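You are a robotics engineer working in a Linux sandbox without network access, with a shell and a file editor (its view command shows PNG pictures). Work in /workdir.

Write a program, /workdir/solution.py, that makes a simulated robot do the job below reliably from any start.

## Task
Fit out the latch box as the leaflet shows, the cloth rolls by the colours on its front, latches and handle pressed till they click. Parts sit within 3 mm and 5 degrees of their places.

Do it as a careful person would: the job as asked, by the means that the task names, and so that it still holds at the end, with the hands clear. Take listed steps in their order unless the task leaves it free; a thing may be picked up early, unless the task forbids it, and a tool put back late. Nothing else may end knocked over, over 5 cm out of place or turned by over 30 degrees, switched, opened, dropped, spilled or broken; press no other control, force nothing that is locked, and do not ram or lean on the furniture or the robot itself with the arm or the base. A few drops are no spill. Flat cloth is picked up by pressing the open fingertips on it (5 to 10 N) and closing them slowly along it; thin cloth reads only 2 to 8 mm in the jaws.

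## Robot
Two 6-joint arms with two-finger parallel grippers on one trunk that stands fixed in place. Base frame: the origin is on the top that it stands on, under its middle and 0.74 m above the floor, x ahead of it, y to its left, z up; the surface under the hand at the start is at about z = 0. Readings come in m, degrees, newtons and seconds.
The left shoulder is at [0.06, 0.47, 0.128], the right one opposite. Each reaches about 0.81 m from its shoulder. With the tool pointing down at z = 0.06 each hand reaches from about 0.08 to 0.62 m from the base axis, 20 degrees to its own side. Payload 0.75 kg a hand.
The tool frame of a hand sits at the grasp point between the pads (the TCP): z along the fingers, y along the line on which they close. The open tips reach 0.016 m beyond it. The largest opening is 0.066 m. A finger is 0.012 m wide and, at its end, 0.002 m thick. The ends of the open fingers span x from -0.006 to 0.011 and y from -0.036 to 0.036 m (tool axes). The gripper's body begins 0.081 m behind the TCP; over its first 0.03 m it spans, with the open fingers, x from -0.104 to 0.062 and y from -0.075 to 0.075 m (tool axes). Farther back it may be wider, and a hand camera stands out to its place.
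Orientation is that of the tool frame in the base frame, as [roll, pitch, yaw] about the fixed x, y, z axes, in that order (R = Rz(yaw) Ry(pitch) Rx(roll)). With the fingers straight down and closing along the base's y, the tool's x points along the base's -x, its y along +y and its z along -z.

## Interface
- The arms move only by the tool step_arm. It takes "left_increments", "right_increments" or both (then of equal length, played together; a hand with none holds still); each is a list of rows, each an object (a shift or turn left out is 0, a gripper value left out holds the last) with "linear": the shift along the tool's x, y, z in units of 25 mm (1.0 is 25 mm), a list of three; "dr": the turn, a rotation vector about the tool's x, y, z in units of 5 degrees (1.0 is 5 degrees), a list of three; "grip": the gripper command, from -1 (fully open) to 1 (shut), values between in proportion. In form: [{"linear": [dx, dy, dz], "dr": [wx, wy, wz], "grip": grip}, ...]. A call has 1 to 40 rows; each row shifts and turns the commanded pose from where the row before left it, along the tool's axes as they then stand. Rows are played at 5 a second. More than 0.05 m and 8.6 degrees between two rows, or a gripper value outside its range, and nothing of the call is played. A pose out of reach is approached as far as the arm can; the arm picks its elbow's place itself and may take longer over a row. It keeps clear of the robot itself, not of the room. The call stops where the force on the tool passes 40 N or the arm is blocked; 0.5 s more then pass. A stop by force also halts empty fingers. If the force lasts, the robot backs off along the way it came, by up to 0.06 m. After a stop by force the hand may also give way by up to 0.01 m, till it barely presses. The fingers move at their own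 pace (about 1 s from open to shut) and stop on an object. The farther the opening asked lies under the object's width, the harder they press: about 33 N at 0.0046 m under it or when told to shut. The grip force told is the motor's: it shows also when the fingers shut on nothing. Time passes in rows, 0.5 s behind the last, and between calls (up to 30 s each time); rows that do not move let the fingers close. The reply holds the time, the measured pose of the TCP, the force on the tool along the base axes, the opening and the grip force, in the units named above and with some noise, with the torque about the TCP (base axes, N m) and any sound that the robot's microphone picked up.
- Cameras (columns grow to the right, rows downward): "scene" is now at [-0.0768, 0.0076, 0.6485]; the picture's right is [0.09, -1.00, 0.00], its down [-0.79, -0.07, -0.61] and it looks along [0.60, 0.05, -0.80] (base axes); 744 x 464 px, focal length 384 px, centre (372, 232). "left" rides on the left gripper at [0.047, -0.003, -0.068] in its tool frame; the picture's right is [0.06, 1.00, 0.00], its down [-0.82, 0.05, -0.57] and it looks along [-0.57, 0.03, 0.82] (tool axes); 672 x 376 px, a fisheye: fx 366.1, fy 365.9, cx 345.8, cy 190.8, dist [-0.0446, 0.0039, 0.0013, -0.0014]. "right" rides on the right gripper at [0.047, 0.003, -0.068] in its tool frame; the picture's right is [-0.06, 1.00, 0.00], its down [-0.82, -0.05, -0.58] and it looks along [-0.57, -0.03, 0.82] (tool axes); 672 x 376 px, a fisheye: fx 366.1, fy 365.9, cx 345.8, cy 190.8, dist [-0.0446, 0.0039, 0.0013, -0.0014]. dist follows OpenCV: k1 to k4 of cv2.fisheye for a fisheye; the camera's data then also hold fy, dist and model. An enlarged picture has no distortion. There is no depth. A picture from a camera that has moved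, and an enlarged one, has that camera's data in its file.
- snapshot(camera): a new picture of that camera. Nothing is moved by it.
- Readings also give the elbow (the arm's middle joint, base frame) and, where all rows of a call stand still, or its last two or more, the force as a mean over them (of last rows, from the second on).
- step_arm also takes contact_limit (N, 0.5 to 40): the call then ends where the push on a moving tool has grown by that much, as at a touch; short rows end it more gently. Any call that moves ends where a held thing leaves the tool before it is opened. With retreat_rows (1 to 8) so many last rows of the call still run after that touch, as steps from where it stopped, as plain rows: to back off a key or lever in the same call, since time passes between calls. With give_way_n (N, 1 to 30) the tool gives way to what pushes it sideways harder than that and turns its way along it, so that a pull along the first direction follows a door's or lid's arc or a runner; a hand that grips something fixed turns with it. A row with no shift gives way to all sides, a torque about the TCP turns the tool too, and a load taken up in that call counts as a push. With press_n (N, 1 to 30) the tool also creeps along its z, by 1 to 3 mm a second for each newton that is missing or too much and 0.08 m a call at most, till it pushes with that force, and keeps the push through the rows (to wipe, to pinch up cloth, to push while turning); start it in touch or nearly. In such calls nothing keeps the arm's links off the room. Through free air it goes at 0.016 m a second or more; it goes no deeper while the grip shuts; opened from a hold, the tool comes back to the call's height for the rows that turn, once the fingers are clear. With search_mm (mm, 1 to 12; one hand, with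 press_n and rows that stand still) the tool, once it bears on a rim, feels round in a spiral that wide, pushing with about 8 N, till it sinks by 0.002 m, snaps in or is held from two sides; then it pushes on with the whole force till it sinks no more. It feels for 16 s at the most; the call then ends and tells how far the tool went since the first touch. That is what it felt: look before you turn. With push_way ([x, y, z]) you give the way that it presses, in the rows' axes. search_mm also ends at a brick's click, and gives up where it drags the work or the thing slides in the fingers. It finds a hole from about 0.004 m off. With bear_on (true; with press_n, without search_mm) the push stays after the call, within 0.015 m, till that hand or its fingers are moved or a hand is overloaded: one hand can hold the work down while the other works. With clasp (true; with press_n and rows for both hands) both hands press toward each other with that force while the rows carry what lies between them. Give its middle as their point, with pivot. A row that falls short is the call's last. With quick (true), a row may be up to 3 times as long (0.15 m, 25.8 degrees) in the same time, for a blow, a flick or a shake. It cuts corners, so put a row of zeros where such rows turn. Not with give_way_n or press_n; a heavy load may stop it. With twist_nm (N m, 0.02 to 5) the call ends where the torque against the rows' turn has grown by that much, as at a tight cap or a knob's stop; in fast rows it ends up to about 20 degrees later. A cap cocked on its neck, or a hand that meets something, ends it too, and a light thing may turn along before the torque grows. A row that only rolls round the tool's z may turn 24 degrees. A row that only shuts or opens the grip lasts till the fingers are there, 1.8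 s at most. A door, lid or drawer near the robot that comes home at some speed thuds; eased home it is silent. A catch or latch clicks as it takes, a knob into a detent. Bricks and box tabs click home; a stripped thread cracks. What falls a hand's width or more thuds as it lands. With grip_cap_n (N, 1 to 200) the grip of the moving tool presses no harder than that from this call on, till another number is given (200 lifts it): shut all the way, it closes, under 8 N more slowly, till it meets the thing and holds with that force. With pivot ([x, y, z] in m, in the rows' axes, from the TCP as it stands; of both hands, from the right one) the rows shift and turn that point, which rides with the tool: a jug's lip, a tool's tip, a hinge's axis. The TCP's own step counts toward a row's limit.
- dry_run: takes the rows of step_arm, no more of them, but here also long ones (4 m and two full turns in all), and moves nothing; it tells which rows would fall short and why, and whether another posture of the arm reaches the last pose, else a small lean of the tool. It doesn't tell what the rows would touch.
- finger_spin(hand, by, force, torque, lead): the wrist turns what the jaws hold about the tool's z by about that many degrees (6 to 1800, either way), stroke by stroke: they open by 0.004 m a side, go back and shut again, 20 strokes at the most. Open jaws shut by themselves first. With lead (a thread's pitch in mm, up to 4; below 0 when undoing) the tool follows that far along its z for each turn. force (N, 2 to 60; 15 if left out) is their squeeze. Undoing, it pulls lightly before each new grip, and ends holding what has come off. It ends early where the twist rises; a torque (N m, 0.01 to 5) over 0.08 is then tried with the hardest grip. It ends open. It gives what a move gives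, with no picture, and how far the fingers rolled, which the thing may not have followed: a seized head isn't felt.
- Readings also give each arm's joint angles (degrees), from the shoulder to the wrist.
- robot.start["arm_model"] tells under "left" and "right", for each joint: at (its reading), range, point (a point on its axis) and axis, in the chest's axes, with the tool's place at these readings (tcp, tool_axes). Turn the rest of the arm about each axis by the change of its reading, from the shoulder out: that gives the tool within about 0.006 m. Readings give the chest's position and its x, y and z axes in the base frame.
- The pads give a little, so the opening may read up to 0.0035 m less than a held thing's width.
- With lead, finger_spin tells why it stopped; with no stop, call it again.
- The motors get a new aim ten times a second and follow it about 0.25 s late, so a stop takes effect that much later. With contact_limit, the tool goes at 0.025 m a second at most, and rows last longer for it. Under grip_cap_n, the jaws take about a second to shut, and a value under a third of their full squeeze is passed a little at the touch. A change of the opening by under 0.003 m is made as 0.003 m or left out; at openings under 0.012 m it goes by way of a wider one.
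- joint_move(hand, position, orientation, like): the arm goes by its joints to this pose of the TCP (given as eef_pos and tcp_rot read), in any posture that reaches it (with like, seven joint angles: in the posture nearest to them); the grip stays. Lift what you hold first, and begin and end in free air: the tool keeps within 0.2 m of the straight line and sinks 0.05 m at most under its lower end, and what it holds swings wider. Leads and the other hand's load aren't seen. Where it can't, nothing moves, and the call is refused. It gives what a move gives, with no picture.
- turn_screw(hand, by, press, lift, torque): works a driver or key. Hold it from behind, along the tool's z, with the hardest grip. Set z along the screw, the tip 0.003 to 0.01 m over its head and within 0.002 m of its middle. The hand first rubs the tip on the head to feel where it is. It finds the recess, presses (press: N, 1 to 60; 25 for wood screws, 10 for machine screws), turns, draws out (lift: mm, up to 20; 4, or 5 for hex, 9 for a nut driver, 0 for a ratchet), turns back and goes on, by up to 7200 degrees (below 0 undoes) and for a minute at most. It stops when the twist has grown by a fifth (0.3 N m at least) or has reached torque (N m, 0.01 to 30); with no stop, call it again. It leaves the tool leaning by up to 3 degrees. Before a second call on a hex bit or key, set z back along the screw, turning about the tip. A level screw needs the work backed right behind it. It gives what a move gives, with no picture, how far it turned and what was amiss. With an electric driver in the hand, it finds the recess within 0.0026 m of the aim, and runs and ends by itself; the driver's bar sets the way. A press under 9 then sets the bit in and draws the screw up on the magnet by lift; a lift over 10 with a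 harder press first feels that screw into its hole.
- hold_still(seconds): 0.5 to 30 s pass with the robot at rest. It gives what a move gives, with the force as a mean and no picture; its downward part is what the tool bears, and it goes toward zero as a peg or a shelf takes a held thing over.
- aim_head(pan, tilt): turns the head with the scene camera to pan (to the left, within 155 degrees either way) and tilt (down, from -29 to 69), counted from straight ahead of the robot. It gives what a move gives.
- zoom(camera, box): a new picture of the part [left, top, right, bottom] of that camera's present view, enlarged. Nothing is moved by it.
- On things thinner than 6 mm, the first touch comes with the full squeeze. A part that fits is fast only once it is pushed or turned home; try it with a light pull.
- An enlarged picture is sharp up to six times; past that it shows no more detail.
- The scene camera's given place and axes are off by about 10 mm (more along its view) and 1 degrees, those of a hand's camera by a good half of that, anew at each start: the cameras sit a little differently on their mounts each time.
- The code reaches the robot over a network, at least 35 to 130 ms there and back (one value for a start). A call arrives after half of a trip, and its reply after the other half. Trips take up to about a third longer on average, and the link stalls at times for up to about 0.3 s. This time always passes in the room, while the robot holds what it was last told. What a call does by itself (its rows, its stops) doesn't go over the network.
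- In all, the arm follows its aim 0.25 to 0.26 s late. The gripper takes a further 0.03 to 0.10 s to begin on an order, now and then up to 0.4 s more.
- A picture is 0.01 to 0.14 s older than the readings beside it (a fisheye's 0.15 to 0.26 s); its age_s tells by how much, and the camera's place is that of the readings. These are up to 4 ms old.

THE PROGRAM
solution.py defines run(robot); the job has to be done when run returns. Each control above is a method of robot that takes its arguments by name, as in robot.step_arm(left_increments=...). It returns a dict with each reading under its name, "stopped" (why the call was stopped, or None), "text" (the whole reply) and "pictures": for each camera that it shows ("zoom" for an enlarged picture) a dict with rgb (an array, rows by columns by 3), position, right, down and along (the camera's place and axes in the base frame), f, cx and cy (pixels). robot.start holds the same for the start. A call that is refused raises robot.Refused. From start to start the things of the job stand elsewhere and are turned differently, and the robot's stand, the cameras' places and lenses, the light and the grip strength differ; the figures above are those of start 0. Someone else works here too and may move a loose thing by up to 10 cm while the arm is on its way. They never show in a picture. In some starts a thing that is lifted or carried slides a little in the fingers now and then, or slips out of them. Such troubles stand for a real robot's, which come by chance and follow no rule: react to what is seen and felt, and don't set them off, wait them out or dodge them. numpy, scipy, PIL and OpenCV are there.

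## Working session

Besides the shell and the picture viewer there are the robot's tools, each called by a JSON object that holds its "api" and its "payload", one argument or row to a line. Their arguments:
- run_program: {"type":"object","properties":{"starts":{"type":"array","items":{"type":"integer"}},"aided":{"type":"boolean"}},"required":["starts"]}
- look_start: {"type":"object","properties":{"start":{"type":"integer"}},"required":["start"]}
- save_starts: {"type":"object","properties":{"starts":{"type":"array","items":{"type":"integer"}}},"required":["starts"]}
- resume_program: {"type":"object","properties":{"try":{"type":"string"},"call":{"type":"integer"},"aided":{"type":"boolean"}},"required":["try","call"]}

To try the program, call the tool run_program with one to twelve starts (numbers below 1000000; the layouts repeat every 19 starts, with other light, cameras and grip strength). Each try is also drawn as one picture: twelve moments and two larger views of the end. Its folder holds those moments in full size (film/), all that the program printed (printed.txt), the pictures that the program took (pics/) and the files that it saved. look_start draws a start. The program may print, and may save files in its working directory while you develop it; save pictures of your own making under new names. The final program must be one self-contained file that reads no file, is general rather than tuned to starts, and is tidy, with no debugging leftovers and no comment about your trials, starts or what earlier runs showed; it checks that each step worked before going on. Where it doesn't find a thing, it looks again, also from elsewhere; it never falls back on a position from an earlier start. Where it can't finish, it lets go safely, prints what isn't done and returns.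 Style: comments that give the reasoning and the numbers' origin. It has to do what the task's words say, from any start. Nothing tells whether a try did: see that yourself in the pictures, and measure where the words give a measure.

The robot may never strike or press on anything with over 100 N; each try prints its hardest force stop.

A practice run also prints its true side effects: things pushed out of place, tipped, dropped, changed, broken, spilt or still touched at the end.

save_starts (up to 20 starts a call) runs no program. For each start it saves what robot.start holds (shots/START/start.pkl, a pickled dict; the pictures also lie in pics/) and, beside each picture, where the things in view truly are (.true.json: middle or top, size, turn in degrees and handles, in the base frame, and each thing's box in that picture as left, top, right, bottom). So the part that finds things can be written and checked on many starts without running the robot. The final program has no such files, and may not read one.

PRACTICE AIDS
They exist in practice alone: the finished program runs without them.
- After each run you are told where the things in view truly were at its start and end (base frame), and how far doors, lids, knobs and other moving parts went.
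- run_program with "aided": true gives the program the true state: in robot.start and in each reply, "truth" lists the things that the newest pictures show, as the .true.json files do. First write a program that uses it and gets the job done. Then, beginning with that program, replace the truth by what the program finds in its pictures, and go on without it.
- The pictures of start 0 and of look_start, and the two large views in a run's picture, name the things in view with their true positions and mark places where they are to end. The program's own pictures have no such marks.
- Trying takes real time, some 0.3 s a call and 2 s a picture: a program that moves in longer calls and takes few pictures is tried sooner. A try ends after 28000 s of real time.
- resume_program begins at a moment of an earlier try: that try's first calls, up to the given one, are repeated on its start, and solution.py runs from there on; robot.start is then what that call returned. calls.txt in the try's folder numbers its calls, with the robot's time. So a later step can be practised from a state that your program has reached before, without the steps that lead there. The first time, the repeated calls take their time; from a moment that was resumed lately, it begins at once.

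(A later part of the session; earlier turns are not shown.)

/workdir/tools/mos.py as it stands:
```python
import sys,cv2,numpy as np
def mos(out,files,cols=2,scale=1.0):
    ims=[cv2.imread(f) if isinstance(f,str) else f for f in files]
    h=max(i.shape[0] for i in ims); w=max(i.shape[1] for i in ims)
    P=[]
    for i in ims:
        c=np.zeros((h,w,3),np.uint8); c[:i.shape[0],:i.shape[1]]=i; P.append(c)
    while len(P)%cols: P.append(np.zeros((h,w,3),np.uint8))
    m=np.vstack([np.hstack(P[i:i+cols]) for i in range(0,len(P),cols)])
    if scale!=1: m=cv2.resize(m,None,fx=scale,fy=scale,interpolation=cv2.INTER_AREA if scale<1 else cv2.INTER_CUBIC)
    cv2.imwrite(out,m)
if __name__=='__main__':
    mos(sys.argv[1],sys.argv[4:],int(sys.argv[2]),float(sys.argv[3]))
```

```bash
cd /workdir; cat src/3_vision.py src/5_eyes.py
```

```text
# --------------------------------------------------------------------------------------- vision

@dataclass(eq=False)
class Body:
    """A shape at a pose. One with a doubt (the covariance of its twist) is moved by a fit."""
    shape: Shape
    pose: np.ndarray
    doubt: np.ndarray = None
    carrier: "Body" = None  # the body that it rides on
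    seen: int = 0           # how many of its edge points the last fit looked for,
    match: float = 0.0      # and the share of them that it found

    def placed(self):
        return self.shape.placed(self.pose)


class View:
    """One picture, with its camera's pose and lens."""

    def __init__(self, picture):
        self.image = cv2.GaussianBlur(picture["rgb"].astype(np.float32), (0, 0), 0.7)
        self.size = np.array(self.image.shape[1::-1])
        self.focal = np.array([picture["f"], picture.get("fy", picture["f"])])
        self.centre = np.array([picture["cx"], picture["cy"]]) - 0.5
        self.fisheye = picture.get("dist") if picture.get("model") == "fisheye" else None
        axes = Rotation.from_matrix(np.c_[picture["right"], picture["down"], picture["along"]])
        self.pose = frame(axes.as_matrix(), np.array(picture["position"]) * 1000)
        self.carrier = None
        self._edge_maps = {}

    def project(self, points):
        local = carry(inverse(self.pose), points)
        flat = local[..., :2] / np.maximum(local[..., 2:], 1.0)
        if self.fisheye is not None:
            radius = np.maximum(np.linalg.norm(flat, axis=-1, keepdims=True), 1e-9)
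            angle = np.arctan(radius)
            flat = flat * angle * np.polyval([*self.fisheye[::-1], 1], angle ** 2) / radius
        return self.centre + self.focal * flat

    def shows(self, pixels, margin=3):
        return ((pixels > margin) & (pixels < self.size - 1 - margin)).all(-1)

    def hidden(self, points, shape):
        """Which points lie behind one of the shape's opaque solids."""
        eye, to_camera = self.pose[:3, 3], inverse(self.pose)
        corners, local = carry(to_camera, shape.corners), carry(to_camera, points)
        flat, boxes = local[:, :2] / local[:, 2:], corners[..., :2] / np.maximum(corners[..., 2:], 1e-3)
        covers = ((flat[:, None] > boxes.min(1)) & (flat[:, None] < boxes.max(1))).all(2)
        point, body = np.nonzero(covers & shape.opaque & (corners[..., 2].max(1) > 0))
        planes = shape.planes[body]
        # The solids shrink by 0.2 mm, so that they do not hide their own edges.
        height = planes[..., :3] @ eye + planes[..., 3] + 0.2
        slope = np.einsum("nkc,nc->nk", planes[..., :3], points[point] - eye) + 1e-9
        enter = np.where(slope < 0, -height / slope, 0).max(1)
        leave = np.where(slope > 0, -height / slope, 1).min(1)
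        return np.isin(np.arange(len(points)), point[enter < np.minimum(leave, 1)])

    def edge_points(self, shape, screen, gap=5):
        """Points `gap` pixels apart on the visible edges, their directions and their weights."""
        a, b, first, second = shape.edges.transpose(1, 0, 2)
        sight = self.pose[:3, 3] - (a + b) / 2
        first, second = (sight * first).sum(1), (sight * second).sum(1)
        keep = np.where(shape.smooth, first * second < 0, np.maximum(first, second) > 0)
        keep &= -sight @ self.pose[:3, 2] > 15
        a, b, weight = a[keep], b[keep], shape.weight[keep]
        start, end = self.project(a), self.project(b)
        length = np.linalg.norm(end - start, axis=1) * (self.shows(start) | self.shows(end))
        run = np.r_[0, np.cumsum(length)]
        marks = np.arange(gap / 2, run[-1], gap)
        k = np.searchsorted(run, marks) - 1
        points = a[k] + (b - a)[k] * ((marks - run[k]) / length[k])[:, None]
        keep = self.shows(self.project(points))
        keep[keep] = ~self.hidden(points[keep], screen)
        return points[keep], unit(b - a)[k[keep]], weight[k[keep]]

    def across(self, points, directions):
        """The pixels of edge points, and the unit normals of the edges there."""
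        pixels = self.project(points)
        along = unit(self.project(points + 0.1 * directions) - pixels)
        return pixels, along[:, ::-1] * [-1, 1]

    def motion(self, points, pivot):
        """How the points' pixels move with a twist about the pivot (n x 2 x 6)."""
        shift = np.stack([self.project(points + step) - self.project(points - step)
                          for step in 0.05 * np.eye(3)], 2) / 0.1
        return np.concatenate([shift, np.cross((points - pivot)[:, None], shift)], 2)

    def nearest_edges(self, pixels, normals, reach):
        """For each point, the offset of the likeliest edge along its normal, and a weight."""
        steps = np.arange(-reach - 1, reach + 1.01, 0.5)
        profile = 0
        for aside in (-2, 0, 2):
            spot = pixels + aside * normals[:, ::-1] * [1, -1]
            spot = (spot[:, None] + normals[:, None] * steps[:, None]).astype(np.float32)
            profile += cv2.remap(self.image, spot[..., 0], spot[..., 1], cv2.INTER_CUBIC,
                                 borderMode=cv2.BORDER_REPLICATE) / 3
        # Contrast is taken relative to the brightness; under some 4 % a pixel it may be grain.
        contrast = np.linalg.norm(profile[:, 2:] - profile[:, :-2], axis=2)
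        contrast /= profile.mean((1, 2))[:, None] + 20
        left, middle, right, steps = contrast[:, :-2], contrast[:, 1:-1], contrast[:, 2:], steps[2:-2]
        merit = middle ** 2.25 / (middle ** 2 + 0.035 ** 2) * np.exp(-0.5 * (steps / (0.6 * reach)) ** 2)
        merit *= (middle >= left) & (middle > right)
        best = np.arange(len(pixels)), merit.argmax(1)
        left, middle, right = left[best], middle[best], right[best]
        offset = steps[best[1]] + 0.25 * (left - right) / np.minimum(left - 2 * middle + right, -1e-9)
        return np.clip(offset, -reach, reach), (merit[best] > 0) * middle ** 2 / (middle ** 2 + 0.05 ** 2)

    def edge_strength(self, pixels, normals, scale):
        """How clearly an edge of that direction passes within about `scale` pixels (0 to 1)."""
        if scale not in self._edge_maps:
            small = cv2.resize(self.image, None, fx=1 / scale, fy=1 / scale, interpolation=cv2.INTER_AREA)
            dx, dy = (cv2.Sobel(np.log(small + 20), cv2.CV_32F, *d, scale=1 / 8) for d in ((1, 0), (0, 1)))
            xx, xy, yy = (dx * dx).sum(2), (dx * dy).sum(2), (dy * dy).sum(2)
            slope, angle = np.sqrt(xx + yy) + 1e-6, 0.5 * np.arctan2(2 * xy, xx - yy)
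            ridge = slope / (slope + 0.05) * (slope / cv2.dilate(slope, np.ones((3, 3)))) ** 2
            maps = [cv2.GaussianBlur(ridge * np.cos(angle - np.float32(k * np.pi / 8)) ** 8, (0, 0), 1.0)
                    for k in range(8)]
            self._edge_maps[scale] = np.pad(2 * np.array(maps), ((0, 0), (1, 1), (1, 1)))
        maps = self._edge_maps[scale]
        way = np.rint(np.arctan2(normals[:, 1], normals[:, 0]) * 8 / np.pi).astype(int) % 8
        cell = ((pixels + 0.5) / scale + 1).astype(np.int32)
        return maps[way, np.clip(cell[..., 1], 0, maps.shape[1] - 1), np.clip(cell[..., 0], 0, maps.shape[2] - 1)]

    def colours(self, points):
        """The logarithms of the colours at those of the points that are in the picture."""
        pixels = self.project(points)
        pixels = np.rint(pixels[self.shows(pixels)]).astype(int)
        return np.log(self.image[pixels[:, 1], pixels[:, 0]] + 5)


def square_root(covariance):
    values, vectors = np.linalg.eigh(covariance)
    return vectors * np.sqrt(np.maximum(values, 0))


class Fit:
    """Moves the doubtful bodies, and the cameras on them, till their edges lie on the pictures'."""

    PIXEL = 1.5  # an edge point's error; taken large, since neighbours err together

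    def __init__(self, views, bodies):
        self.views, self.bodies = views, bodies
        self.free = [body for body in bodies if body.doubt is not None]
        self.prior = [body.pose for body in self.free]
        self.roots = [square_root(body.doubt) for body in self.free]
        self.sample()
        for k in range(len(self.free)):
            # A wide search is repeated, as the edges' motion is linear only nearby.
            width = 1.0
            while self.search(k, width) > 12:
                width *= 0.4
        for reach in (5, 4, 3, 2, 2):
            self.refine(reach)

    def sample(self):
        """Chooses the edge points to look for, in their bodies' own frames."""
        shapes = [body.placed() for body in self.bodies]
        screen = join(shape.solids() for shape in shapes)
        self.marks = []
        for view, (body, shape) in itertools.product(self.views, zip(self.bodies, shapes)):
            points, directions, weight = view.edge_points(shape, screen)
            if len(points):
                self.marks.append((view, body, carry(inverse(body.pose), points),
                                   directions @ body.pose[:3, :3], weight))

    @staticmethod
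    def rides(thing, body):
        return thing is not None and (thing is body or Fit.rides(thing.carrier, body))

    def observe(self):
        """Per view and body: pixels, normals, weights, and the motion per standard deviation."""
        for view, body, points, directions, weight in self.marks:
            points = carry(body.pose, points)
            pixels, normals = view.across(points, directions @ body.pose[:3, :3].T)
            motion = np.zeros((len(points), 2, len(self.free), 6))
            for k, mover in enumerate(self.free):
                sign = self.rides(body, mover) - self.rides(view, mover)
                if sign:
                    motion[:, :, k] = sign * view.motion(points, mover.pose[:3, 3]) @ self.roots[k]
            yield view, body, pixels, normals, weight, motion

    def move(self, k, deviations):
        mover = self.free[k]
        pivot = at(*mover.pose[:3, 3])
        change = twisted(pivot, self.roots[k] @ deviations) @ inverse(pivot)
        for thing in self.bodies + self.views:
            if self.rides(thing, mover):
                thing.pose = change @ thing.pose
        # A carried body's expected pose goes along with its carrier.
        self.prior = [change @ pose if self.rides(body.carrier, mover) else pose
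                      for body, pose in zip(self.free, self.prior)]

    def search(self, k, width, tries=1200):
        """Finds one body by a random search from coarse to fine. Gives its span in pixels."""
        def span(motion):
            return np.sqrt((motion ** 2).sum() / len(motion))

        # Edges that a body still to be found would move by much are no help.
        groups = [(view, pixels, normals, weight, motion[:, :, k] * width)
                  for view, _, pixels, normals, weight, motion in self.observe()
                  if motion[:, :, k].any() and span(motion[:, :, k + 1:]) < 8]
        count = sum(len(group[1]) for group in groups)
        if count < 15:
            return 0
        groups = [(view, *(a[::count // 300 + 1] for a in arrays)) for view, *arrays in groups]
        motion = np.concatenate([group[4] for group in groups])
        if span(motion) < 3:
            return 0
        stiffness = np.einsum("nij,nik->jk", motion, motion) / len(motion)
        total = sum(group[3].sum() for group in groups)
        random = np.random.default_rng(0)
        guesses = np.r_[np.zeros((1, 6)), random.standard_normal((2 * tries, 6))]
        for scale in [s for s in (8, 8, 4, 4, 2, 2, 2) if s <= max(2, span(motion) / 1.5)]:
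            score = -0.002 * (guesses ** 2).sum(1)
            for view, pixels, normals, weight, moves in groups:
                shifted = pixels + (guesses @ moves.reshape(-1, 6).T).reshape(len(guesses), -1, 2)
                score += view.edge_strength(shifted, normals, scale) @ weight / total
            best = guesses[np.argsort(-score)[:tries // 25]]
            scatter = np.linalg.cholesky(np.linalg.inv(stiffness * 3 / scale ** 2 + 4 * np.eye(6)))
            guesses = np.r_[best, np.repeat(best, 24, 0) + random.standard_normal((24 * len(best), 6)) @ scatter.T]
        self.move(k, best[0] * width)
        self.sample()
        return span(motion)

    def refine(self, reach):
        """One round of robust least squares on the edges within `reach` pixels."""
        size = 6 * len(self.free)
        rows, offsets, weights, strengths, owners = [np.zeros((0, size))], [[]], [[]], [[]], []
        for view, body, pixels, normals, weight, motion in self.observe():
            offset, strength = view.nearest_edges(pixels, normals, reach)
            rows.append(np.einsum("ni,nikj->nkj", normals, motion).reshape(len(pixels), size))
            offsets.append(offset)
            weights.append(weight)
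            strengths.append(strength)
            owners += [self.bodies.index(body)] * len(pixels)
        rows, offsets, weights, strengths = map(np.concatenate, (rows, offsets, weights, strengths))
        gone = np.concatenate([np.linalg.lstsq(root, twist(prior, body.pose), rcond=1e-6)[0]
                               for root, prior, body in zip(self.roots, self.prior, self.free)])
        step = np.zeros(size)
        for _ in range(4):
            trust = weights * strengths / (1 + ((offsets - rows @ step) * 4 / reach) ** 2) / self.PIXEL ** 2
            covariance = np.linalg.inv(rows.T @ (rows * trust[:, None]) + np.eye(size))
            step = covariance @ (rows.T @ (trust * offsets) - gone)
        for k, (body, root) in enumerate(zip(self.free, self.roots)):
            own = slice(6 * k, 6 * k + 6)
            self.move(k, step[own])
            body.doubt = root @ covariance[own, own] @ root.T
        found = (np.abs(offsets - rows @ step) < 1) & (strengths > 0.3)
        for k, body in enumerate(self.bodies):
            own = np.equal(owners, k)
            body.seen = int(own.sum())
            body.match = (weights * found)[own].sum() / max(weights[own].sum(), 1e-9)


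def outline_score(view, shape, offsets, scale, points=120):
    """How well the shape's edges, shifted by each of the offsets, lie on edges of the picture."""
    spots, directions, weight = view.edge_points(shape, shape, gap=2 * scale)
    if len(spots) < 8:
        return np.zeros(len(offsets))
    some = slice(None, None, len(spots) // points + 1)
    normals = view.across(spots[some], directions[some])[1]
    strength = view.edge_strength(view.project(spots[some] + offsets[:, None]), normals, scale)
    return strength @ weight[some] / weight[some].sum()


# ---------------------------------------------------------------------------- finding the things

@dataclass(eq=False)
class Part(Body):
    kind: Kind = None
    paint: int = LIGHT
    sureness: float = 0.0
    fitted: bool = False

    def resting(self, shift, degrees):
        """The doubt of a part that lies on a level floor."""
        turns = 0 if self.kind.round and self.pose[2, 2] > 0.9 else degrees
        return doubt([shift, shift, 0.2], np.array([0.2, 0.2, turns]))

    def overlaps(self, other):
        return clearance(carry(self.pose, self.shape.skin), other.placed(), 1) < -1.2


class Scene:
    """What is where: the kit, the loose parts and the robot, kept true by the cameras."""

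    # The logarithm of the board's colour under white light, measured against the white table.
    WOOD_TINT = np.log([0.83, 0.68, 0.43])
    # The board in thirds with a margin: each enlarged so, a millimetre is more than a pixel.
    TILES = [grid((-110, 270), (y - 175, y + 175), (0, 60)) for y in (-310, 0, 310)]
    # Where a loose part may be: on the board, or on the table within some 100 mm of it.
    FLOOR = np.array([(x, y, BOARD_TOP if -75 < x < 255 and abs(y) < 440 else 0)
                      for x in range(-160, 300, 4) for y in range(-540, 541, 4)], float)
    # Sureness is the share of a part's edges times the share of its paint that the pictures show.
    LIKELY, CERTAIN = 0.5, 0.72

    def __init__(self, link, arms):
        self.link, self.arms = link, arms
        self.board, self.box = Body(BOARD, np.eye(4)), Body(BOX, np.eye(4))
        self.parts = []
        self.whole = None       # a full picture of the scene camera, at its true pose
        self.correction = None  # from that camera's given pose to its true one
        self.paints = None

    def find_kit(self):
        """Finds the board in the scene camera, and then that camera's true pose from the kit."""
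        kit = BOARD + BOX
        offsets = np.array(grid(np.arange(120, 400, 8.0), np.arange(-280, 281, 8.0), [0]))
        for pan in (0, 15, -15):
            self.link.move("aim_head", pan=pan, tilt=56)
            self.link.move("hold_still", seconds=0.5)
            view = self.whole = self.link.snapshot("scene")
            given, middle = view.pose, offsets.mean(0)
            yaws = np.arange(-20, 21, 2.0)
            scores = np.array([outline_score(view, kit.placed(at(*middle, yaw)), offsets - middle, 4, 250)
                               for yaw in yaws])
            yaw, offset = np.unravel_index(scores.argmax(), scores.shape)
            view.pose = inverse(at(*offsets[offset], yaws[yaw])) @ given
            view.carrier = Body(Shape(), view.pose, doubt(15, 1.5))
            Fit([view], [view.carrier, self.board, self.box])
            if self.board.match > 0.4:
                break
        else:
            raise Stuck("the board with the box was not found")
        self.correction = view.pose @ inverse(given)
        # The robot stands level on the same table, which leaves only its place and heading open.
        heading = np.arctan2(self.correction[1, 0], self.correction[0, 0]) / DEG
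        for arm in self.arms:
            arm.base = at(*view.pose[:2, 3], yaw=heading) @ at(*-given[:2, 3])

    def refine_kit(self, views):
        """Places the scene camera again, from enlarged pictures with the parts in the way known."""
        camera = Body(Shape(), self.whole.pose, doubt(2, 0.2))
        for view in views:
            view.carrier = camera
        self.box.doubt = doubt([0.7, 0.7, 0], np.array([0, 0, 0.3]))
        Fit(views, [camera, self.box, self.board, self.backdrop()])
        self.correction = camera.pose @ inverse(self.whole.pose) @ self.correction
        self.whole.pose = camera.pose

    def close_up(self, points):
        """An enlarged picture of the scene camera that holds these points, as far as it sees them."""
        pixels, size = self.whole.project(points), self.whole.size
        extent = size * np.clip((np.ptp(pixels, axis=0) / size).max(), 1 / 6, 1)
        low = np.clip((pixels.min(0) + pixels.max(0) - extent) / 2, 0, size - extent)
        view = self.link.zoom(np.r_[low, low + extent].astype(int).tolist())
        view.pose = self.correction @ view.pose
        return view

    def hand_view(self, arm):
        view = self.link.snapshot(arm.name)
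        view.pose = arm.pose @ arm.mount
        return view

    def backdrop(self, but=()):
        """The robot and the parts, save some of them, as one body that only hides."""
        shapes = [part.placed().solids() for part in self.parts if part.pose is not None and part not in but]
        for arm in self.arms:
            shapes.append(arm.limbs())
            if arm not in but:
                shapes.append(arm.gripper(arm.opening).placed(arm.pose))
        return Body(join(shapes), np.eye(4))

    def obstacles(self, arm, but=()):
        parts = [part.placed() for part in self.parts if part.pose is not None and part not in but]
        other = next(a for a in self.arms if a is not arm)
        return join([TABLE, LEAFLET, BOARD, self.box.placed(), arm.foot(), other.foot(), *parts]).solids()

    def wood(self, view):
        """The board's colour in this picture. Colours are compared relative to it."""
        points = np.array(grid(np.arange(-65, 250, 10.0), np.arange(-430, 431, 10.0), [BOARD_TOP]))
        colours = view.colours(points[(points - view.pose[:3, 3]) @ view.pose[:3, 2] > 20])
        warm = colours[:, 0] - colours[:, 2]
        return np.median(colours[warm >= np.percentile(warm, 40)], 0)

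    def read_front(self, view):
        """Reads the five colours on the box's front, in the order of COLUMNS."""
        patches = [np.median(view.colours(grid([-HALF_WIDTH], np.arange(y - 12, y + 13, 3), (48, 51, 54))), 0)
                   for y in COLUMNS]
        # White parts take on about a third of the board's tint from the light that it throws back.
        self.paints = np.array([*(patches - self.wood(view)), np.zeros(3), -0.55 * self.WOOD_TINT])

    def paint_map(self, view):
        """Each pixel's nearest paint by hue and saturation; grey is light or dark."""
        colour = np.log(cv2.GaussianBlur(view.image, (0, 0), 1) + 5) - self.wood(view).astype(np.float32)
        brightness = colour.mean(2)
        tints = (self.paints - self.paints.mean(1, keepdims=True)).astype(np.float32)
        paint = ((tints ** 2).sum(1) - 2 * colour @ tints.T).argmin(2)
        # The latches and the handle are under half as bright as the board, and a little blue.
        grey = (paint == LIGHT) | (np.ptp(colour + self.WOOD_TINT, axis=2) < 0.4)
        paint[grey & (brightness < -0.55)] = DARK
        return paint

    @staticmethod
    def painted(view, paint_map, paint, points):
        pixels = view.project(points)
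        column, row = np.moveaxis(np.clip(np.rint(pixels), 0, view.size - 1).astype(int), -1, 0)
        return (paint_map[row, column] == paint) & view.shows(pixels)

    def candidates(self, part, rest, view, paint_map):
        """Likely poses of the part in a picture: first by its paint, then by its outline."""
        places = self.FLOOR[self.painted(view, paint_map, part.paint,
                                         self.FLOOR + [0, 0, carry(rest, part.kind.spots[0])[2]])]
        upright, found = rest[2, 2] > 0.9, []
        for yaw in [0] if upright and part.kind.round else range(0, 180 if upright else 360, 6):
            pose = at(yaw=yaw) @ rest
            pose[:2, 3] -= carry(pose, part.kind.spots[0])[:2]
            share = self.painted(view, paint_map, part.paint, places[:, None] + carry(pose, part.kind.spots))
            likely, share = places[share.mean(1) > 0.55], share.mean(1)[share.mean(1) > 0.55]
            # Within a cell of 100 mm the part looks much the same.
            cells = likely[:, :2] // 100 @ [100, 1]
            for cell in np.unique(cells):
                group = likely[cells == cell]
                score = share[cells == cell] * outline_score(
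                    view, part.shape.placed(at(*group[0]) @ pose), group - group[0], 3, 60)
                found += [(score[k], at(*group[k]) @ pose) for k in np.argsort(-score)[:20]]
        return found

    def measure(self, part, views, maps, shift, degrees):
        """Fits a resting part to the pictures near its pose, and notes how sure that is."""
        part.doubt, part.carrier = part.resting(shift, degrees), None
        backdrop = self.backdrop(but=[part])
        backdrop.shape += (BOARD + self.box.placed()).solids()
        Fit(views, [part, backdrop])
        spots, shown, right = carry(part.pose, part.kind.spots), 0, 0
        for view, paint_map in zip(views, maps):
            visible = view.shows(view.project(spots)) & ~view.hidden(spots, backdrop.shape)
            shown += visible.sum()
            right += self.painted(view, paint_map, part.paint, spots[visible]).sum()
        part.sureness = part.match * min(right / max(shown, 3) / 0.7, 1) * min(part.seen / 20, 1)

    def hunt(self, part, rest, views, maps):
        """Searches the pictures all over for a likelier pose of the part than the one it has."""
        found = [item for view, paint_map in zip(views, maps)
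                 for item in self.candidates(part, rest, view, paint_map)]
        others = [other for other in self.parts if other is not part and other.pose is not None]
        taken = [carry(other.pose, other.kind.spots[0]) for other in others]
        feet = join(arm.foot() for arm in self.arms)
        tried, best = [], (part.sureness, part.pose)
        for _, pose in sorted(found, key=lambda item: -item[0]):
            if len(tried) == 6 or best[0] > self.CERTAIN:
                break
            if (any(np.linalg.norm(carry(pose, part.kind.spots[0]) - spot) < 18 for spot in taken)
                    or any(np.less(apart(pose, other), 10).all() for other in tried)
                    or clearance(pose[None, :3, 3] + [0, 0, 10], feet) < 15):
                continue
            tried.append(pose)
            part.pose = pose
            self.measure(part, views, maps, 2.5, 3)
            if part.sureness > max(best[0], self.LIKELY) and not any(map(part.overlaps, others)):
                best = (part.sureness, part.pose)
        part.sureness, part.pose = best

    def survey(self, views):
        """Checks every loose part where it is believed to be, and hunts those that are not there."""
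        maps = [self.paint_map(view) for view in views]
        loose = [part for part in self.parts if not part.fitted]
        for part in loose:
            part.sureness = 0
            if part.pose is not None:
                self.measure(part, views, maps, 1.5, 2)
        unsure = [part for part in loose if part.sureness < self.CERTAIN]
        for part in unsure:
            if part.sureness < self.LIKELY:
                part.pose = None
        # Standing is tried twice before lying: the parts found first explain what they hide.
        for rest in (0, 0, -1):
            for part in unsure:
                if part.sureness < self.CERTAIN:
                    self.hunt(part, part.kind.rests[rest], views, maps)
        for part in unsure:
            if part.pose is not None:
                self.measure(part, views, maps, 1, 1)

    def take_stock(self):
        """The first look at the kit. The parts that have stands are looked for there first."""
        views = [self.close_up(tile) for tile in self.TILES]
        self.read_front(views[1])
        stock = [(LONG, LIGHT, LONG_STAND), *((SHORT, LIGHT, pose) for pose in SHORT_STANDS),
                 *((ROLL, paint, None) for paint in range(len(COLUMNS)) for _ in ROWS),
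                 (LID, LIGHT, LID_STAND), (HANDLE, DARK, HANDLE_STAND),
                 *((LATCH, DARK, pose) for pose in LATCH_STANDS)]
        self.parts = [Part(kind.shape, pose, kind=kind, paint=paint) for kind, paint, pose in stock]
        self.refine_kit(views)
        self.survey(views)
        self.refine_kit(views)

    def look(self, arm, parts=(), close_up=None):
        """Fits the hand, the box and these parts (whose doubts are set) to new pictures.

        The hand's camera is always used, and the scene camera if points for a close-up are given.
        Gives whether the kit itself was recognised; only then the arm learns from the fit.
        """
        hand = arm.hand()
        views = [self.hand_view(arm)]
        views[0].carrier = hand
        if close_up is not None:
            views.append(self.close_up(close_up))
        for part in parts:
            part.carrier = hand if part is arm.load else None
        # The box may have a little play between the board's stops.
        self.box.doubt = doubt([0.2, 0.2, 0], np.array([0, 0, 0.08]))
        box_before = self.box.pose
        loose = [part for part in self.parts if not (part.fitted or part.pose is None or part in parts)]
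        landmarks = [self.box, self.board, *(Body(part.shape, part.pose) for part in loose)]
        Fit(views, [hand, *landmarks, *parts, self.backdrop(but=[arm, *parts, *loose])])
        seen = sum(body.seen for body in landmarks)
        recognised = seen > 100 and sum(body.seen * body.match for body in landmarks) > 0.5 * seen
        if recognised:
            arm.learn(hand)
        else:
            self.box.pose = box_before
        # What counts for the next move is where the parts are as seen from the hand.
        for part in parts:
            part.pose = arm.pose @ inverse(hand.pose) @ part.pose
        return recognised
```

```bash
cd /workdir; cat src/6_plan.py src/7_job.py; cat /tmp/e1.py; cat dev/off.py
```

```text
# ------------------------------------------------------------------------------------- planning

APPROACH = 40.0  # the hand looks at a part from this far back along its fingers
LEANS = (0, 12, -12, 24, -24, 35, -35, 45, -45, 55, -55)


@dataclass(eq=False)
class Hold:
    pose: np.ndarray  # of the tool, in the part's frame
    width: float
    cost: float

    @property
    def opening(self):
        """The fingers pass the part with 5 mm on either side."""
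        return min(self.width + 10, OPEN)


def holds_of(kind):
    """Leaning about the line on which the fingers close lengthens the reach, at some cost."""
    return [Hold(grip @ DOWN @ at(pitch=-lean) @ inverse(PAD), width, ((lean - 6) / 24) ** 2)
            for grip, width in kind.grips for lean in LEANS]


@dataclass(eq=False)
class Transfer:
    """One pick and put. Both poses are turned, as the part's symmetry allows, to suit the hold."""
    arm: Arm
    hold: Hold
    source: np.ndarray
    target: np.ndarray
    cost: float


class Planner:
    def __init__(self, scene):
        self.scene = scene

    def best_twin(self, arm, part, pose, hold, rise, obstacles):
        """The cheapest way for a hold to meet the part at a pose and lift it by `rise`."""
        options = []
        for twin in part.kind.twins():
            tool = pose @ twin @ hold.pose
            cost = arm.effort(tool)
            if cost < np.inf:
                cost = max(cost, arm.effort(tool @ at(z=-APPROACH)), arm.effort(at(z=rise) @ tool))
                options.append((cost, pose @ twin))
        skin, best = arm.gripper(hold.opening).skin, (np.inf, None)
        for cost, turned in sorted(options, key=lambda option: option[0]):
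            if cost >= best[0]:
                break
            room = min(clearance(carry(turned @ hold.pose @ at(z=-back), skin), obstacles, 6) for back in (0, 15))
            if room > 0.5:
                best = min(best, (cost + (6 - room) ** 2 / 5, turned), key=lambda option: option[0])
        return best

    def transfer(self, part, source, target):
        """The best way to take the part from one pose to another with one hand, or None."""
        best = None
        for arm in self.scene.arms:
            obstacles = self.scene.obstacles(arm, but=[part])
            for hold in holds_of(part.kind):
                cost, poses = hold.cost, []
                for pose in (source, target):
                    if cost < (best.cost if best else np.inf):
                        more, turned = self.best_twin(arm, part, pose, hold, self.rise(part, pose), obstacles)
                        cost, poses = cost + more, poses + [turned]
                if cost < (best.cost if best else np.inf):
                    best = Transfer(arm, hold, *poses, cost)
        return best

    def rise(self, part, pose):
        """How far straight up the part goes to be free of its stand or guides, with 10 mm to spare."""
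        on_box = abs(pose[0, 3]) < HALF_WIDTH and abs(pose[1, 3]) < LATCH_Y + 10
        return 10 + (part.kind.entry if on_box else 18)

    def route(self, arm, goal):
        """Poses that take the tool and its load to the goal, over all that is in the way."""
        skin = arm.gripper(arm.opening).skin
        if arm.load:
            skin = np.r_[skin, carry(arm.grip, arm.load.shape.skin)]
        obstacles, start = self.scene.obstacles(arm, but=[arm.load]), arm.pose
        wanted = min(clearance(carry(pose, skin), obstacles) for pose in (start, goal)) - 1.5
        line = [start] + arm.sweep(start, goal)
        best = (min(wanted, 3.0), None)
        # The level part begins and ends over the ends of the way or, to stay in reach, further in.
        for extra, (first, last) in itertools.product((0, 20, 40, 60, 85, 115), ((0, 1), (0, .7), (.3, 1), (.3, .7))):
            height = max(start[2, 3], goal[2, 3]) + extra
            vias = [line[round(share * (len(line) - 1))] for share in (first, last)]
            stops = [start, *(at(z=height - via[2, 3]) @ via for via in vias), goal]
            if max(map(arm.effort, stops[1:3])) == np.inf:
                continue
            poses = [pose for a, b in zip(stops, stops[1:]) if b is goal or sum(apart(a, b)) > 1
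                     for pose in arm.sweep(a, b)]
            room = np.inf
            for k, pose in enumerate(poses):
                # Away from both ends the full room is asked for, not just what the ends have.
                near = min(apart(pose, start)[0], apart(pose, goal)[0])
                asked = min(wanted + near / 5, 12)
                room = min(room, clearance(carry(pose, skin), obstacles) - asked + 12)
                if room < best[0] or arm.effort(pose) == np.inf:
                    break
            else:
                best = (room, poses)
                if room >= 12:
                    break
        if best[1] is None:
            raise Setback("no clear way was found for the hand")
        return best[1]


# -------------------------------------------------------------------------------------- the job

class Job:
    # Where each hand looks at the kit before it works: x, y towards its side, z, heading inwards.
    LOOKOUTS = [(60, 240, 235, 90), (-40, 130, 215, 45), (-30, 310, 200, 15), (110, 330, 190, 60), (0, 200, 230, 70)]

    def __init__(self, robot):
        self.link = Link(robot)
        self.arms = [Arm(self.link, name) for name in ("right", "left")]
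        self.scene = Scene(self.link, self.arms)
        self.planner = Planner(self.scene)

    def prepare(self):
        for arm in self.arms:
            arm.go_to_park()
        for arm in self.arms:
            arm.find_mount()
        self.scene.find_kit()
        self.scene.take_stock()
        for arm in self.arms[::-1]:
            self.calibrate(arm)
            self.park(arm)

    def calibrate(self, arm):
        """Learns the arm's errors from high up, where some centimetres of them do no harm."""
        side, good = np.sign(arm.shoulder[1]), 0
        for x, y, z, heading in self.LOOKOUTS:
            pose = at(x, side * y, z, yaw=-side * heading) @ DOWN
            if good < 4 and arm.effort(pose) < np.inf:
                arm.follow(arm.sweep(arm.pose, pose))
                good += self.scene.look(arm)
        if good < 3:
            raise Stuck(f"the {arm.name} hand's camera does not recognise the kit")

    def travel(self, arm, goal):
        arm.follow(self.planner.route(arm, goal))

    def park(self, arm):
        if apart(arm.pose, arm.base @ arm.parked())[0] > 60:
            self.travel(arm, arm.base @ arm.parked())

    def see_resting(self, arm, part):
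        part.doubt = part.resting(1.5, 1.5)
        self.scene.look(arm, [part])
        if part.match < 0.45:
            raise Setback(f"the {part.kind.name} is no longer where it was")

    def see_held(self, arm, part, around=None):
        """Finds the part in the fingers; if it is not as it was, once more with room for a slide."""
        for shift, degrees in (((1.5, 0.4, 2), (0.7, 1.5, 0.7)), ((6, 0.7, 8), (1.5, 8, 1.5))):
            part.pose, part.doubt = arm.pose @ arm.grip, None
            pad = arm.pose @ PAD
            lever = np.eye(6)
            lever[:3, 3:] = np.cross(pad[:3, 3] - part.pose[:3, 3], np.eye(3)).T
            part.doubt = lever @ doubt(np.array(shift), np.array(degrees), pad) @ lever.T
            self.scene.look(arm, [part], around)
            if part.match > 0.5:
                arm.grip = inverse(arm.pose) @ part.pose
                return
        raise Setback(f"the {part.kind.name} is not seen in the fingers")

    def pick(self, part, transfer):
        arm, hold = transfer.arm, transfer.hold
        part.pose = transfer.source
        for other in self.arms:
            if other is not arm:
                self.park(other)
        arm.set_opening(hold.opening)
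        self.travel(arm, part.pose @ hold.pose @ at(z=-APPROACH))
        self.see_resting(arm, part)
        arm.settle(part.pose @ hold.pose @ at(z=-22), PAD[:3, 3], 1.2)
        arm.glide(part.pose @ hold.pose)
        self.see_resting(arm, part)
        arm.settle(part.pose @ hold.pose, PAD[:3, 3], 0.8)
        arm.set_opening(0)
        if not hold.width - 6 < arm.opening < hold.width + 2:
            raise Setback(f"the fingers missed the {part.kind.name}")
        arm.load, arm.grip = part, inverse(arm.pose) @ part.pose
        arm.grip[1, 3] = inverse(hold.pose)[1, 3]
        arm.glide(at(z=self.planner.rise(part, part.pose)) @ arm.pose, free=False)

    def height(self, arm, target):
        """How far the held part is over its place."""
        return (arm.pose @ arm.grip)[2, 3] - target[2, 3]

    def put(self, part, transfer):
        arm, target, kind = transfer.arm, transfer.target, part.kind
        entry = self.planner.rise(part, target) - 10

        def over(height):
            return at(z=height) @ target @ inverse(arm.grip)

        around = np.r_[carry(target, part.shape.skin), carry(at(z=entry + 10) @ target, part.shape.skin)]
        around = np.r_[around - 25, around + 25]
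        self.travel(arm, over(entry + 10))
        self.see_held(arm, part, around)
        arm.settle(over(entry + 4), arm.grip[:3, 3], kind.play)
        self.see_held(arm, part, around)
        arm.settle(over(entry + 3), arm.grip[:3, 3], 0.6 * kind.play)
        arm.nudge(arm.grip[:3, 3], over(entry - 5)[:3, 3] - arm.pose[:3, 3], free=False)
        self.see_held(arm, part, around)
        while self.height(arm, target) > 1:
            before = self.height(arm, target)
            arm.glide(over(max(before - 16, -1.5)), step=4, free=False)
            if before - self.height(arm, target) < 1:
                break
        self.see_held(arm, part, around)

    def release(self, part, transfer):
        arm = transfer.arm
        part.pose, arm.load = arm.pose @ arm.grip, None
        arm.set_opening(transfer.hold.opening)
        arm.glide(arm.pose @ at(z=-APPROACH), free=False)
        part.doubt = doubt(1.5, 1.5)
        self.scene.look(arm, [part])


def run(robot):
    job = Job(robot)
    job.prepare()
import re,sys,numpy as np,collections
for run in sys.argv[1:]:
    st=collections.defaultdict(list); print(run)
    prev=''
    for l in open(f'runs/{run}/log.txt'):
        m=re.search(r'^\s*([\d.]+)\s+[\d.]+\s+(\S+) ([lr]) n=(\d+) to \((.*?)\) off \[(.*?)\]',l)
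        if m:
            o=np.array([float(x) for x in m[6].replace('|','').split()]); st[m[2],m[3]].append(o)
            if abs(o[2])>3.2 and float(m[1])>200: print('  ',l.strip()[:150])
    for k,v in st.items(): v=np.array(v); print(k,len(v),'med',np.median(np.abs(v),0).round(2),'max',np.abs(v).max(0)[:3].round(1))
"""offline replay of the first look"""
import sys; sys.path[:0]=['/workdir/dev','/workdir/tools']
from wrap import *
from mos import mos
class Fake:
    def __init__(s,run):
        s.v,am=pickle.load(open(f'/workdir/runs/{run}/views.pkl','rb')); s.v=[v for v in s.v]; s.readings=dict(s.v[-1][3],arm_model=am); s.z=[v for v in s.v if v[0]=='zoom']; s.k=0
    def move(s,*a,**k): return s.readings
    def snapshot(s,c): return S.View([v for v in s.v if v[0]==c][-1][2])
    def zoom(s,b): s.k+=1; return S.View(s.z[(s.k-1)%len(s.z)][2])
def setup(run):
    L=Fake(run); arms=[S.Arm(L,h) for h in('right','left')]; sc=S.Scene(L,arms); sc.find_kit()
    views=[sc.close_up(t) for t in sc.TILES]; sc.refine_kit(views); sc.read_front(views[1]); return sc,views
PAL=np.array([(128,0,128),(0,220,220),(0,160,0),(180,130,255),(255,120,0),(60,100,140),(255,255,255),(0,0,0),(128,128,128)],np.uint8)
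```

```bash
cd /workdir; grep -n "=====" runs/012_start0/log.txt | head -20; sed -n '/===== long/,/===== short/p' runs/012_start0/log.txt | cut -c1-230
```

```text
55:  70.8  12.0 ===== long divider (0.0 0.0 12.5 | 0.0 0.0 0.0)
87: 123.1  16.6 ===== short divider (0.0 76.5 12.5 | 0.0 0.0 0.0)
126: 186.5  21.5 ===== short divider (0.0 25.5 12.5 | 0.0 0.0 0.0)
157: 233.7  26.3 ===== short divider (0.0 -25.5 12.5 | 0.0 0.0 0.0)
187: 280.6  30.7 ===== short divider (0.0 -76.5 12.5 | 0.0 0.0 0.0)
216: 324.0  35.0 ===== cloth roll (25.6 -102.0 12.5 | 0.0 0.0 0.0)
250: 388.4  40.0 ===== cloth roll (-25.6 -102.0 12.5 | 0.0 0.0 0.0)
283: 444.8  45.4 ===== cloth roll (25.6 -51.0 12.5 | 0.0 0.0 0.0)
312: 493.6  50.1 ===== cloth roll (-25.6 -51.0 12.5 | 0.0 0.0 0.0)
342: 546.0  55.8 ===== cloth roll (25.6 0.0 12.5 | 0.0 0.0 0.0)
370: 588.8  61.2 ===== cloth roll (-25.6 0.0 12.5 | 0.0 0.0 0.0)
404: 646.9  67.1 ===== cloth roll (25.6 51.0 12.5 | 0.0 0.0 0.0)
432: 693.1  72.4 ===== cloth roll (-25.6 51.0 12.5 | 0.0 0.0 0.0)
461: 744.8  78.1 ===== cloth roll (25.6 102.0 12.5 | 0.0 0.0 0.0)
498: 804.5  83.3 ===== cloth roll (-25.6 102.0 12.5 | 0.0 0.0 0.0)
527: 847.3  88.9 ===== lid (0.0 0.0 72.7 | 0.0 0.0 0.0)
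  70.8  12.0 ===== long divider (0.0 0.0 12.5 | 0.0 0.0 0.0)
  80.2  12.1   run/pick/travel r n=31 to (215.0 -302.9 108.0 | -180.0 0.0 -90.0) off [0.07 0.78 0.64 | 0.10 -0.18 -0.01] F [-2. -1. -1.] op 13.0 
  80.2  12.4 fit 017 look 0.3s hand[0.26 0.37 -0.70 | 0.03 0.02 0.05] box[0.00 0.00 0.00 | 0.00 0.00 0.00] board 336/0.81 long 153/0.98[-0.25 0.19 0.02 | 0.04 -0.05 0.05]
  80.2  12.4      look True op 13.0 long divider (214.8 -304.9 10.0 | 0.0 -0.1 0.0)
  82.5  12.5   pick/settle/glide r n=3 to (214.6 -302.7 90.1 | -179.9 0.0 -90.0) off [-0.20 -0.04 -0.31 | -0.01 0.09 0.03] F [ 0. -0.  1.] op 13.0 
  84.3  12.5   run/pick/glide r n=3 to (214.7 -302.7 68.1 | -179.9 0.0 -90.0) off [0.23 0.04 0.23 | -0.04 0.09 -0.04] F [-4. -1. -1.] op 13.0 
  84.3  12.7 fit 018 look 0.2s hand[0.07 0.46 0.13 | 0.01 -0.01 0.02] box[0.00 0.00 0.00 | 0.00 0.00 0.00] board 313/0.80 long 163/0.98[-0.07 0.04 0.02 | 0.04 -0.03 0.04]
  84.3  12.7      look True op 13.0 long divider (214.7 -304.8 10.0 | 0.1 -0.1 0.1)
  87.7  12.8   run/pick/glide r n=4 to (215.1 -302.3 96.6 | -180.0 -0.0 -90.0) off [-0.82 -0.22 -5.73 | -0.23 0.73 0.07] F [ 9.  5. -1.] op 1.9 load (213.5 -305.4 32.4 | -0.2 0.6 0.1)
  95.3  13.1   run/put/travel r n=30 to (-0.2 2.5 150.6 | 179.9 -0.1 -90.1) off [-0.71 -0.22 0.05 | 0.08 -0.11 0.06] F [ 1.  2. -0.] op 1.9 load (-0.9 -0.4 92.1 | 0.1 -0.1 -0.0)
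  95.3  13.8 fit 019 look 0.7s hand[0.87 -0.23 1.22 | -0.02 0.07 -0.07] box 1693/0.86[0.22 0.12 0.00 | 0.00 0.00 0.02] board 626/0.86 long 518/0.91[1.20 -0.34 1.49 | 0.13 -0.22 -0.26]
  95.3  13.9      look True op 1.9 long divider (0.3 -0.7 93.6 | 0.2 -0.3 -0.3)
  97.7  13.9   put/settle/glide r n=1 to (-0.3 3.0 144.2 | 179.6 -0.2 -89.9) off [-0.71 0.29 2.18 | 0.22 0.17 0.15] F [ -3. -10.  -3.] op 1.9 load (-1.2 0.6 88.1 | 0.2 0.2 0.1)
  99.8  13.9   put/settle/nudge r n=3 to (-0.1 3.0 144.2 | 179.4 -0.2 -89.9) off [1.23 -0.68 -0.38 | -0.07 0.02 0.01] F [2. 4. 4.] op 1.9 load (0.9 -0.7 85.6 | -0.1 0.3 0.0)
 101.4  13.9   put/settle/nudge r n=2 to (-0.1 3.0 144.2 | 179.4 -0.2 -89.7) off [0.73 -0.67 -0.32 | -0.16 0.13 -0.06] F [-1. -2. -1.] op 1.9 load (0.3 -0.8 85.7 | -0.2 0.4 0.1)
 101.4  14.6 fit 020 look 0.6s hand[-0.19 0.08 0.11 | -0.00 0.02 0.00] box 1794/0.87[-0.00 -0.00 0.00 | 0.00 0.00 0.00] board 612/0.88 long 514/0.92[-0.21 0.13 0.00 | -0.01 0.01 -0.01]
 101.4  14.6      look True op 1.9 long divider (0.1 -0.7 85.7 | -0.2 0.4 0.1)
 104.2  14.7   put/settle/nudge r n=2 to (0.1 3.1 143.3 | 179.2 -0.4 -89.7) off [-1.04 -0.82 0.97 | -0.08 0.00 -0.07] F [-2. -4. -0.] op 1.9 load (-1.3 -0.9 86.0 | -0.3 0.4 0.1)
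 105.8  14.7   put/settle/nudge r n=2 to (0.1 3.2 143.3 | 179.2 -0.5 -89.8) off [0.08 0.12 -0.74 | -0.11 0.01 0.07] F [2. 6. 3.] op 1.9 load (-0.2 0.0 84.2 | -0.4 0.4 0.1)
 108.2  14.7   run/put/nudge r n=5 to (-0.0 3.6 135.2 | 178.9 -1.3 -89.7) off [-0.22 -0.21 -0.28 | -0.13 -0.05 -0.04] F [ -4. -11.  -4.] op 1.9 load (-0.9 -0.7 76.7 | -1.2 0.6 0.1)
 108.2  15.4 fit 021 look 0.7s hand[0.21 0.06 0.17 | -0.03 0.05 0.02] box 1805/0.86[-0.00 0.00 0.00 | 0.00 0.00 -0.00] board 597/0.87 long 509/0.94[0.19 0.02 0.22 | -0.03 0.03 0.04]
 108.2  15.5      look True op 1.9 long divider (-0.7 -0.7 76.9 | -1.3 0.7 0.1)
 111.3  15.5   run/put/glide r n=4 to (-0.3 2.9 119.1 | 179.6 -0.2 -89.9) off [0.44 0.59 -8.18 | -0.70 0.22 0.10] F [ 5. 14.  0.] op 1.9 load (-0.1 -0.1 52.7 | -0.7 0.2 0.1)
 113.4  15.5   run/put/glide r n=4 to (-0.3 2.9 94.9 | 179.6 -0.2 -89.9) off [-0.03 0.08 -1.13 | -0.00 -0.05 0.02] F [-2. -2. -1.] op 1.9 load (-0.3 0.1 35.5 | 0.0 -0.1 -0.0)
 115.6  15.5   run/put/glide r n=5 to (-0.3 2.9 77.7 | 179.6 -0.2 -89.9) off [0.22 0.46 -0.81 | -0.09 0.03 0.07] F [1. 2. 1.] op 1.9 load (-0.1 0.4 18.6 | -0.1 0.0 0.0)
 117.2  15.6   run/put/glide r n=2 to (-0.3 2.9 69.3 | 179.6 -0.2 -89.9) off [0.43 0.67 2.90 | 0.11 -0.10 0.06] F [ 5. 12.  9.] op 1.9 load (0.2 0.8 13.9 | 0.1 -0.1 0.0)
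 118.7  15.6   run/put/glide r n=1 to (-0.3 2.9 69.3 | 179.6 -0.2 -89.9) off [0.63 1.07 2.79 | 0.30 -0.21 0.05] F [2. 6. 5.] op 1.9 load (0.5 1.4 13.8 | 0.3 -0.2 0.0)
 118.7  16.3 fit 022 look 0.6s hand[-0.24 -0.14 0.00 | -0.02 0.16 -0.02] box 1829/0.85[0.05 0.04 0.00 | 0.00 0.00 -0.00] board 767/0.85 long 443/0.92[-0.61 -0.44 0.01 | -0.42 0.39 -0.10]
 118.7  16.3      look True op 1.9 long divider (-0.1 1.0 13.8 | -0.1 0.2 -0.1)
 123.1  16.3   run/release/glide r n=6 to (0.4 3.8 111.9 | 179.7 0.1 -89.9) off [-0.40 0.01 -7.41 | -0.68 0.16 0.03] F [ 0.  1. -4.] op 12.7 
 123.1  16.6 fit 023 look 0.3s hand[-0.04 -0.09 -0.07 | -0.05 0.05 0.01] box 485/0.80[-0.08 -0.02 0.00 | 0.00 0.00 0.02] board 152/0.73 long 161/0.96[-0.41 0.04 0.11 | 0.22 -0.16 0.02]
 123.1  16.6      look True op 12.7 long divider (-0.5 1.0 13.9 | 0.1 0.0 -0.1)
 123.1  16.6 ===== short divider (0.0 76.5 12.5 | 0.0 0.0 0.0)
```

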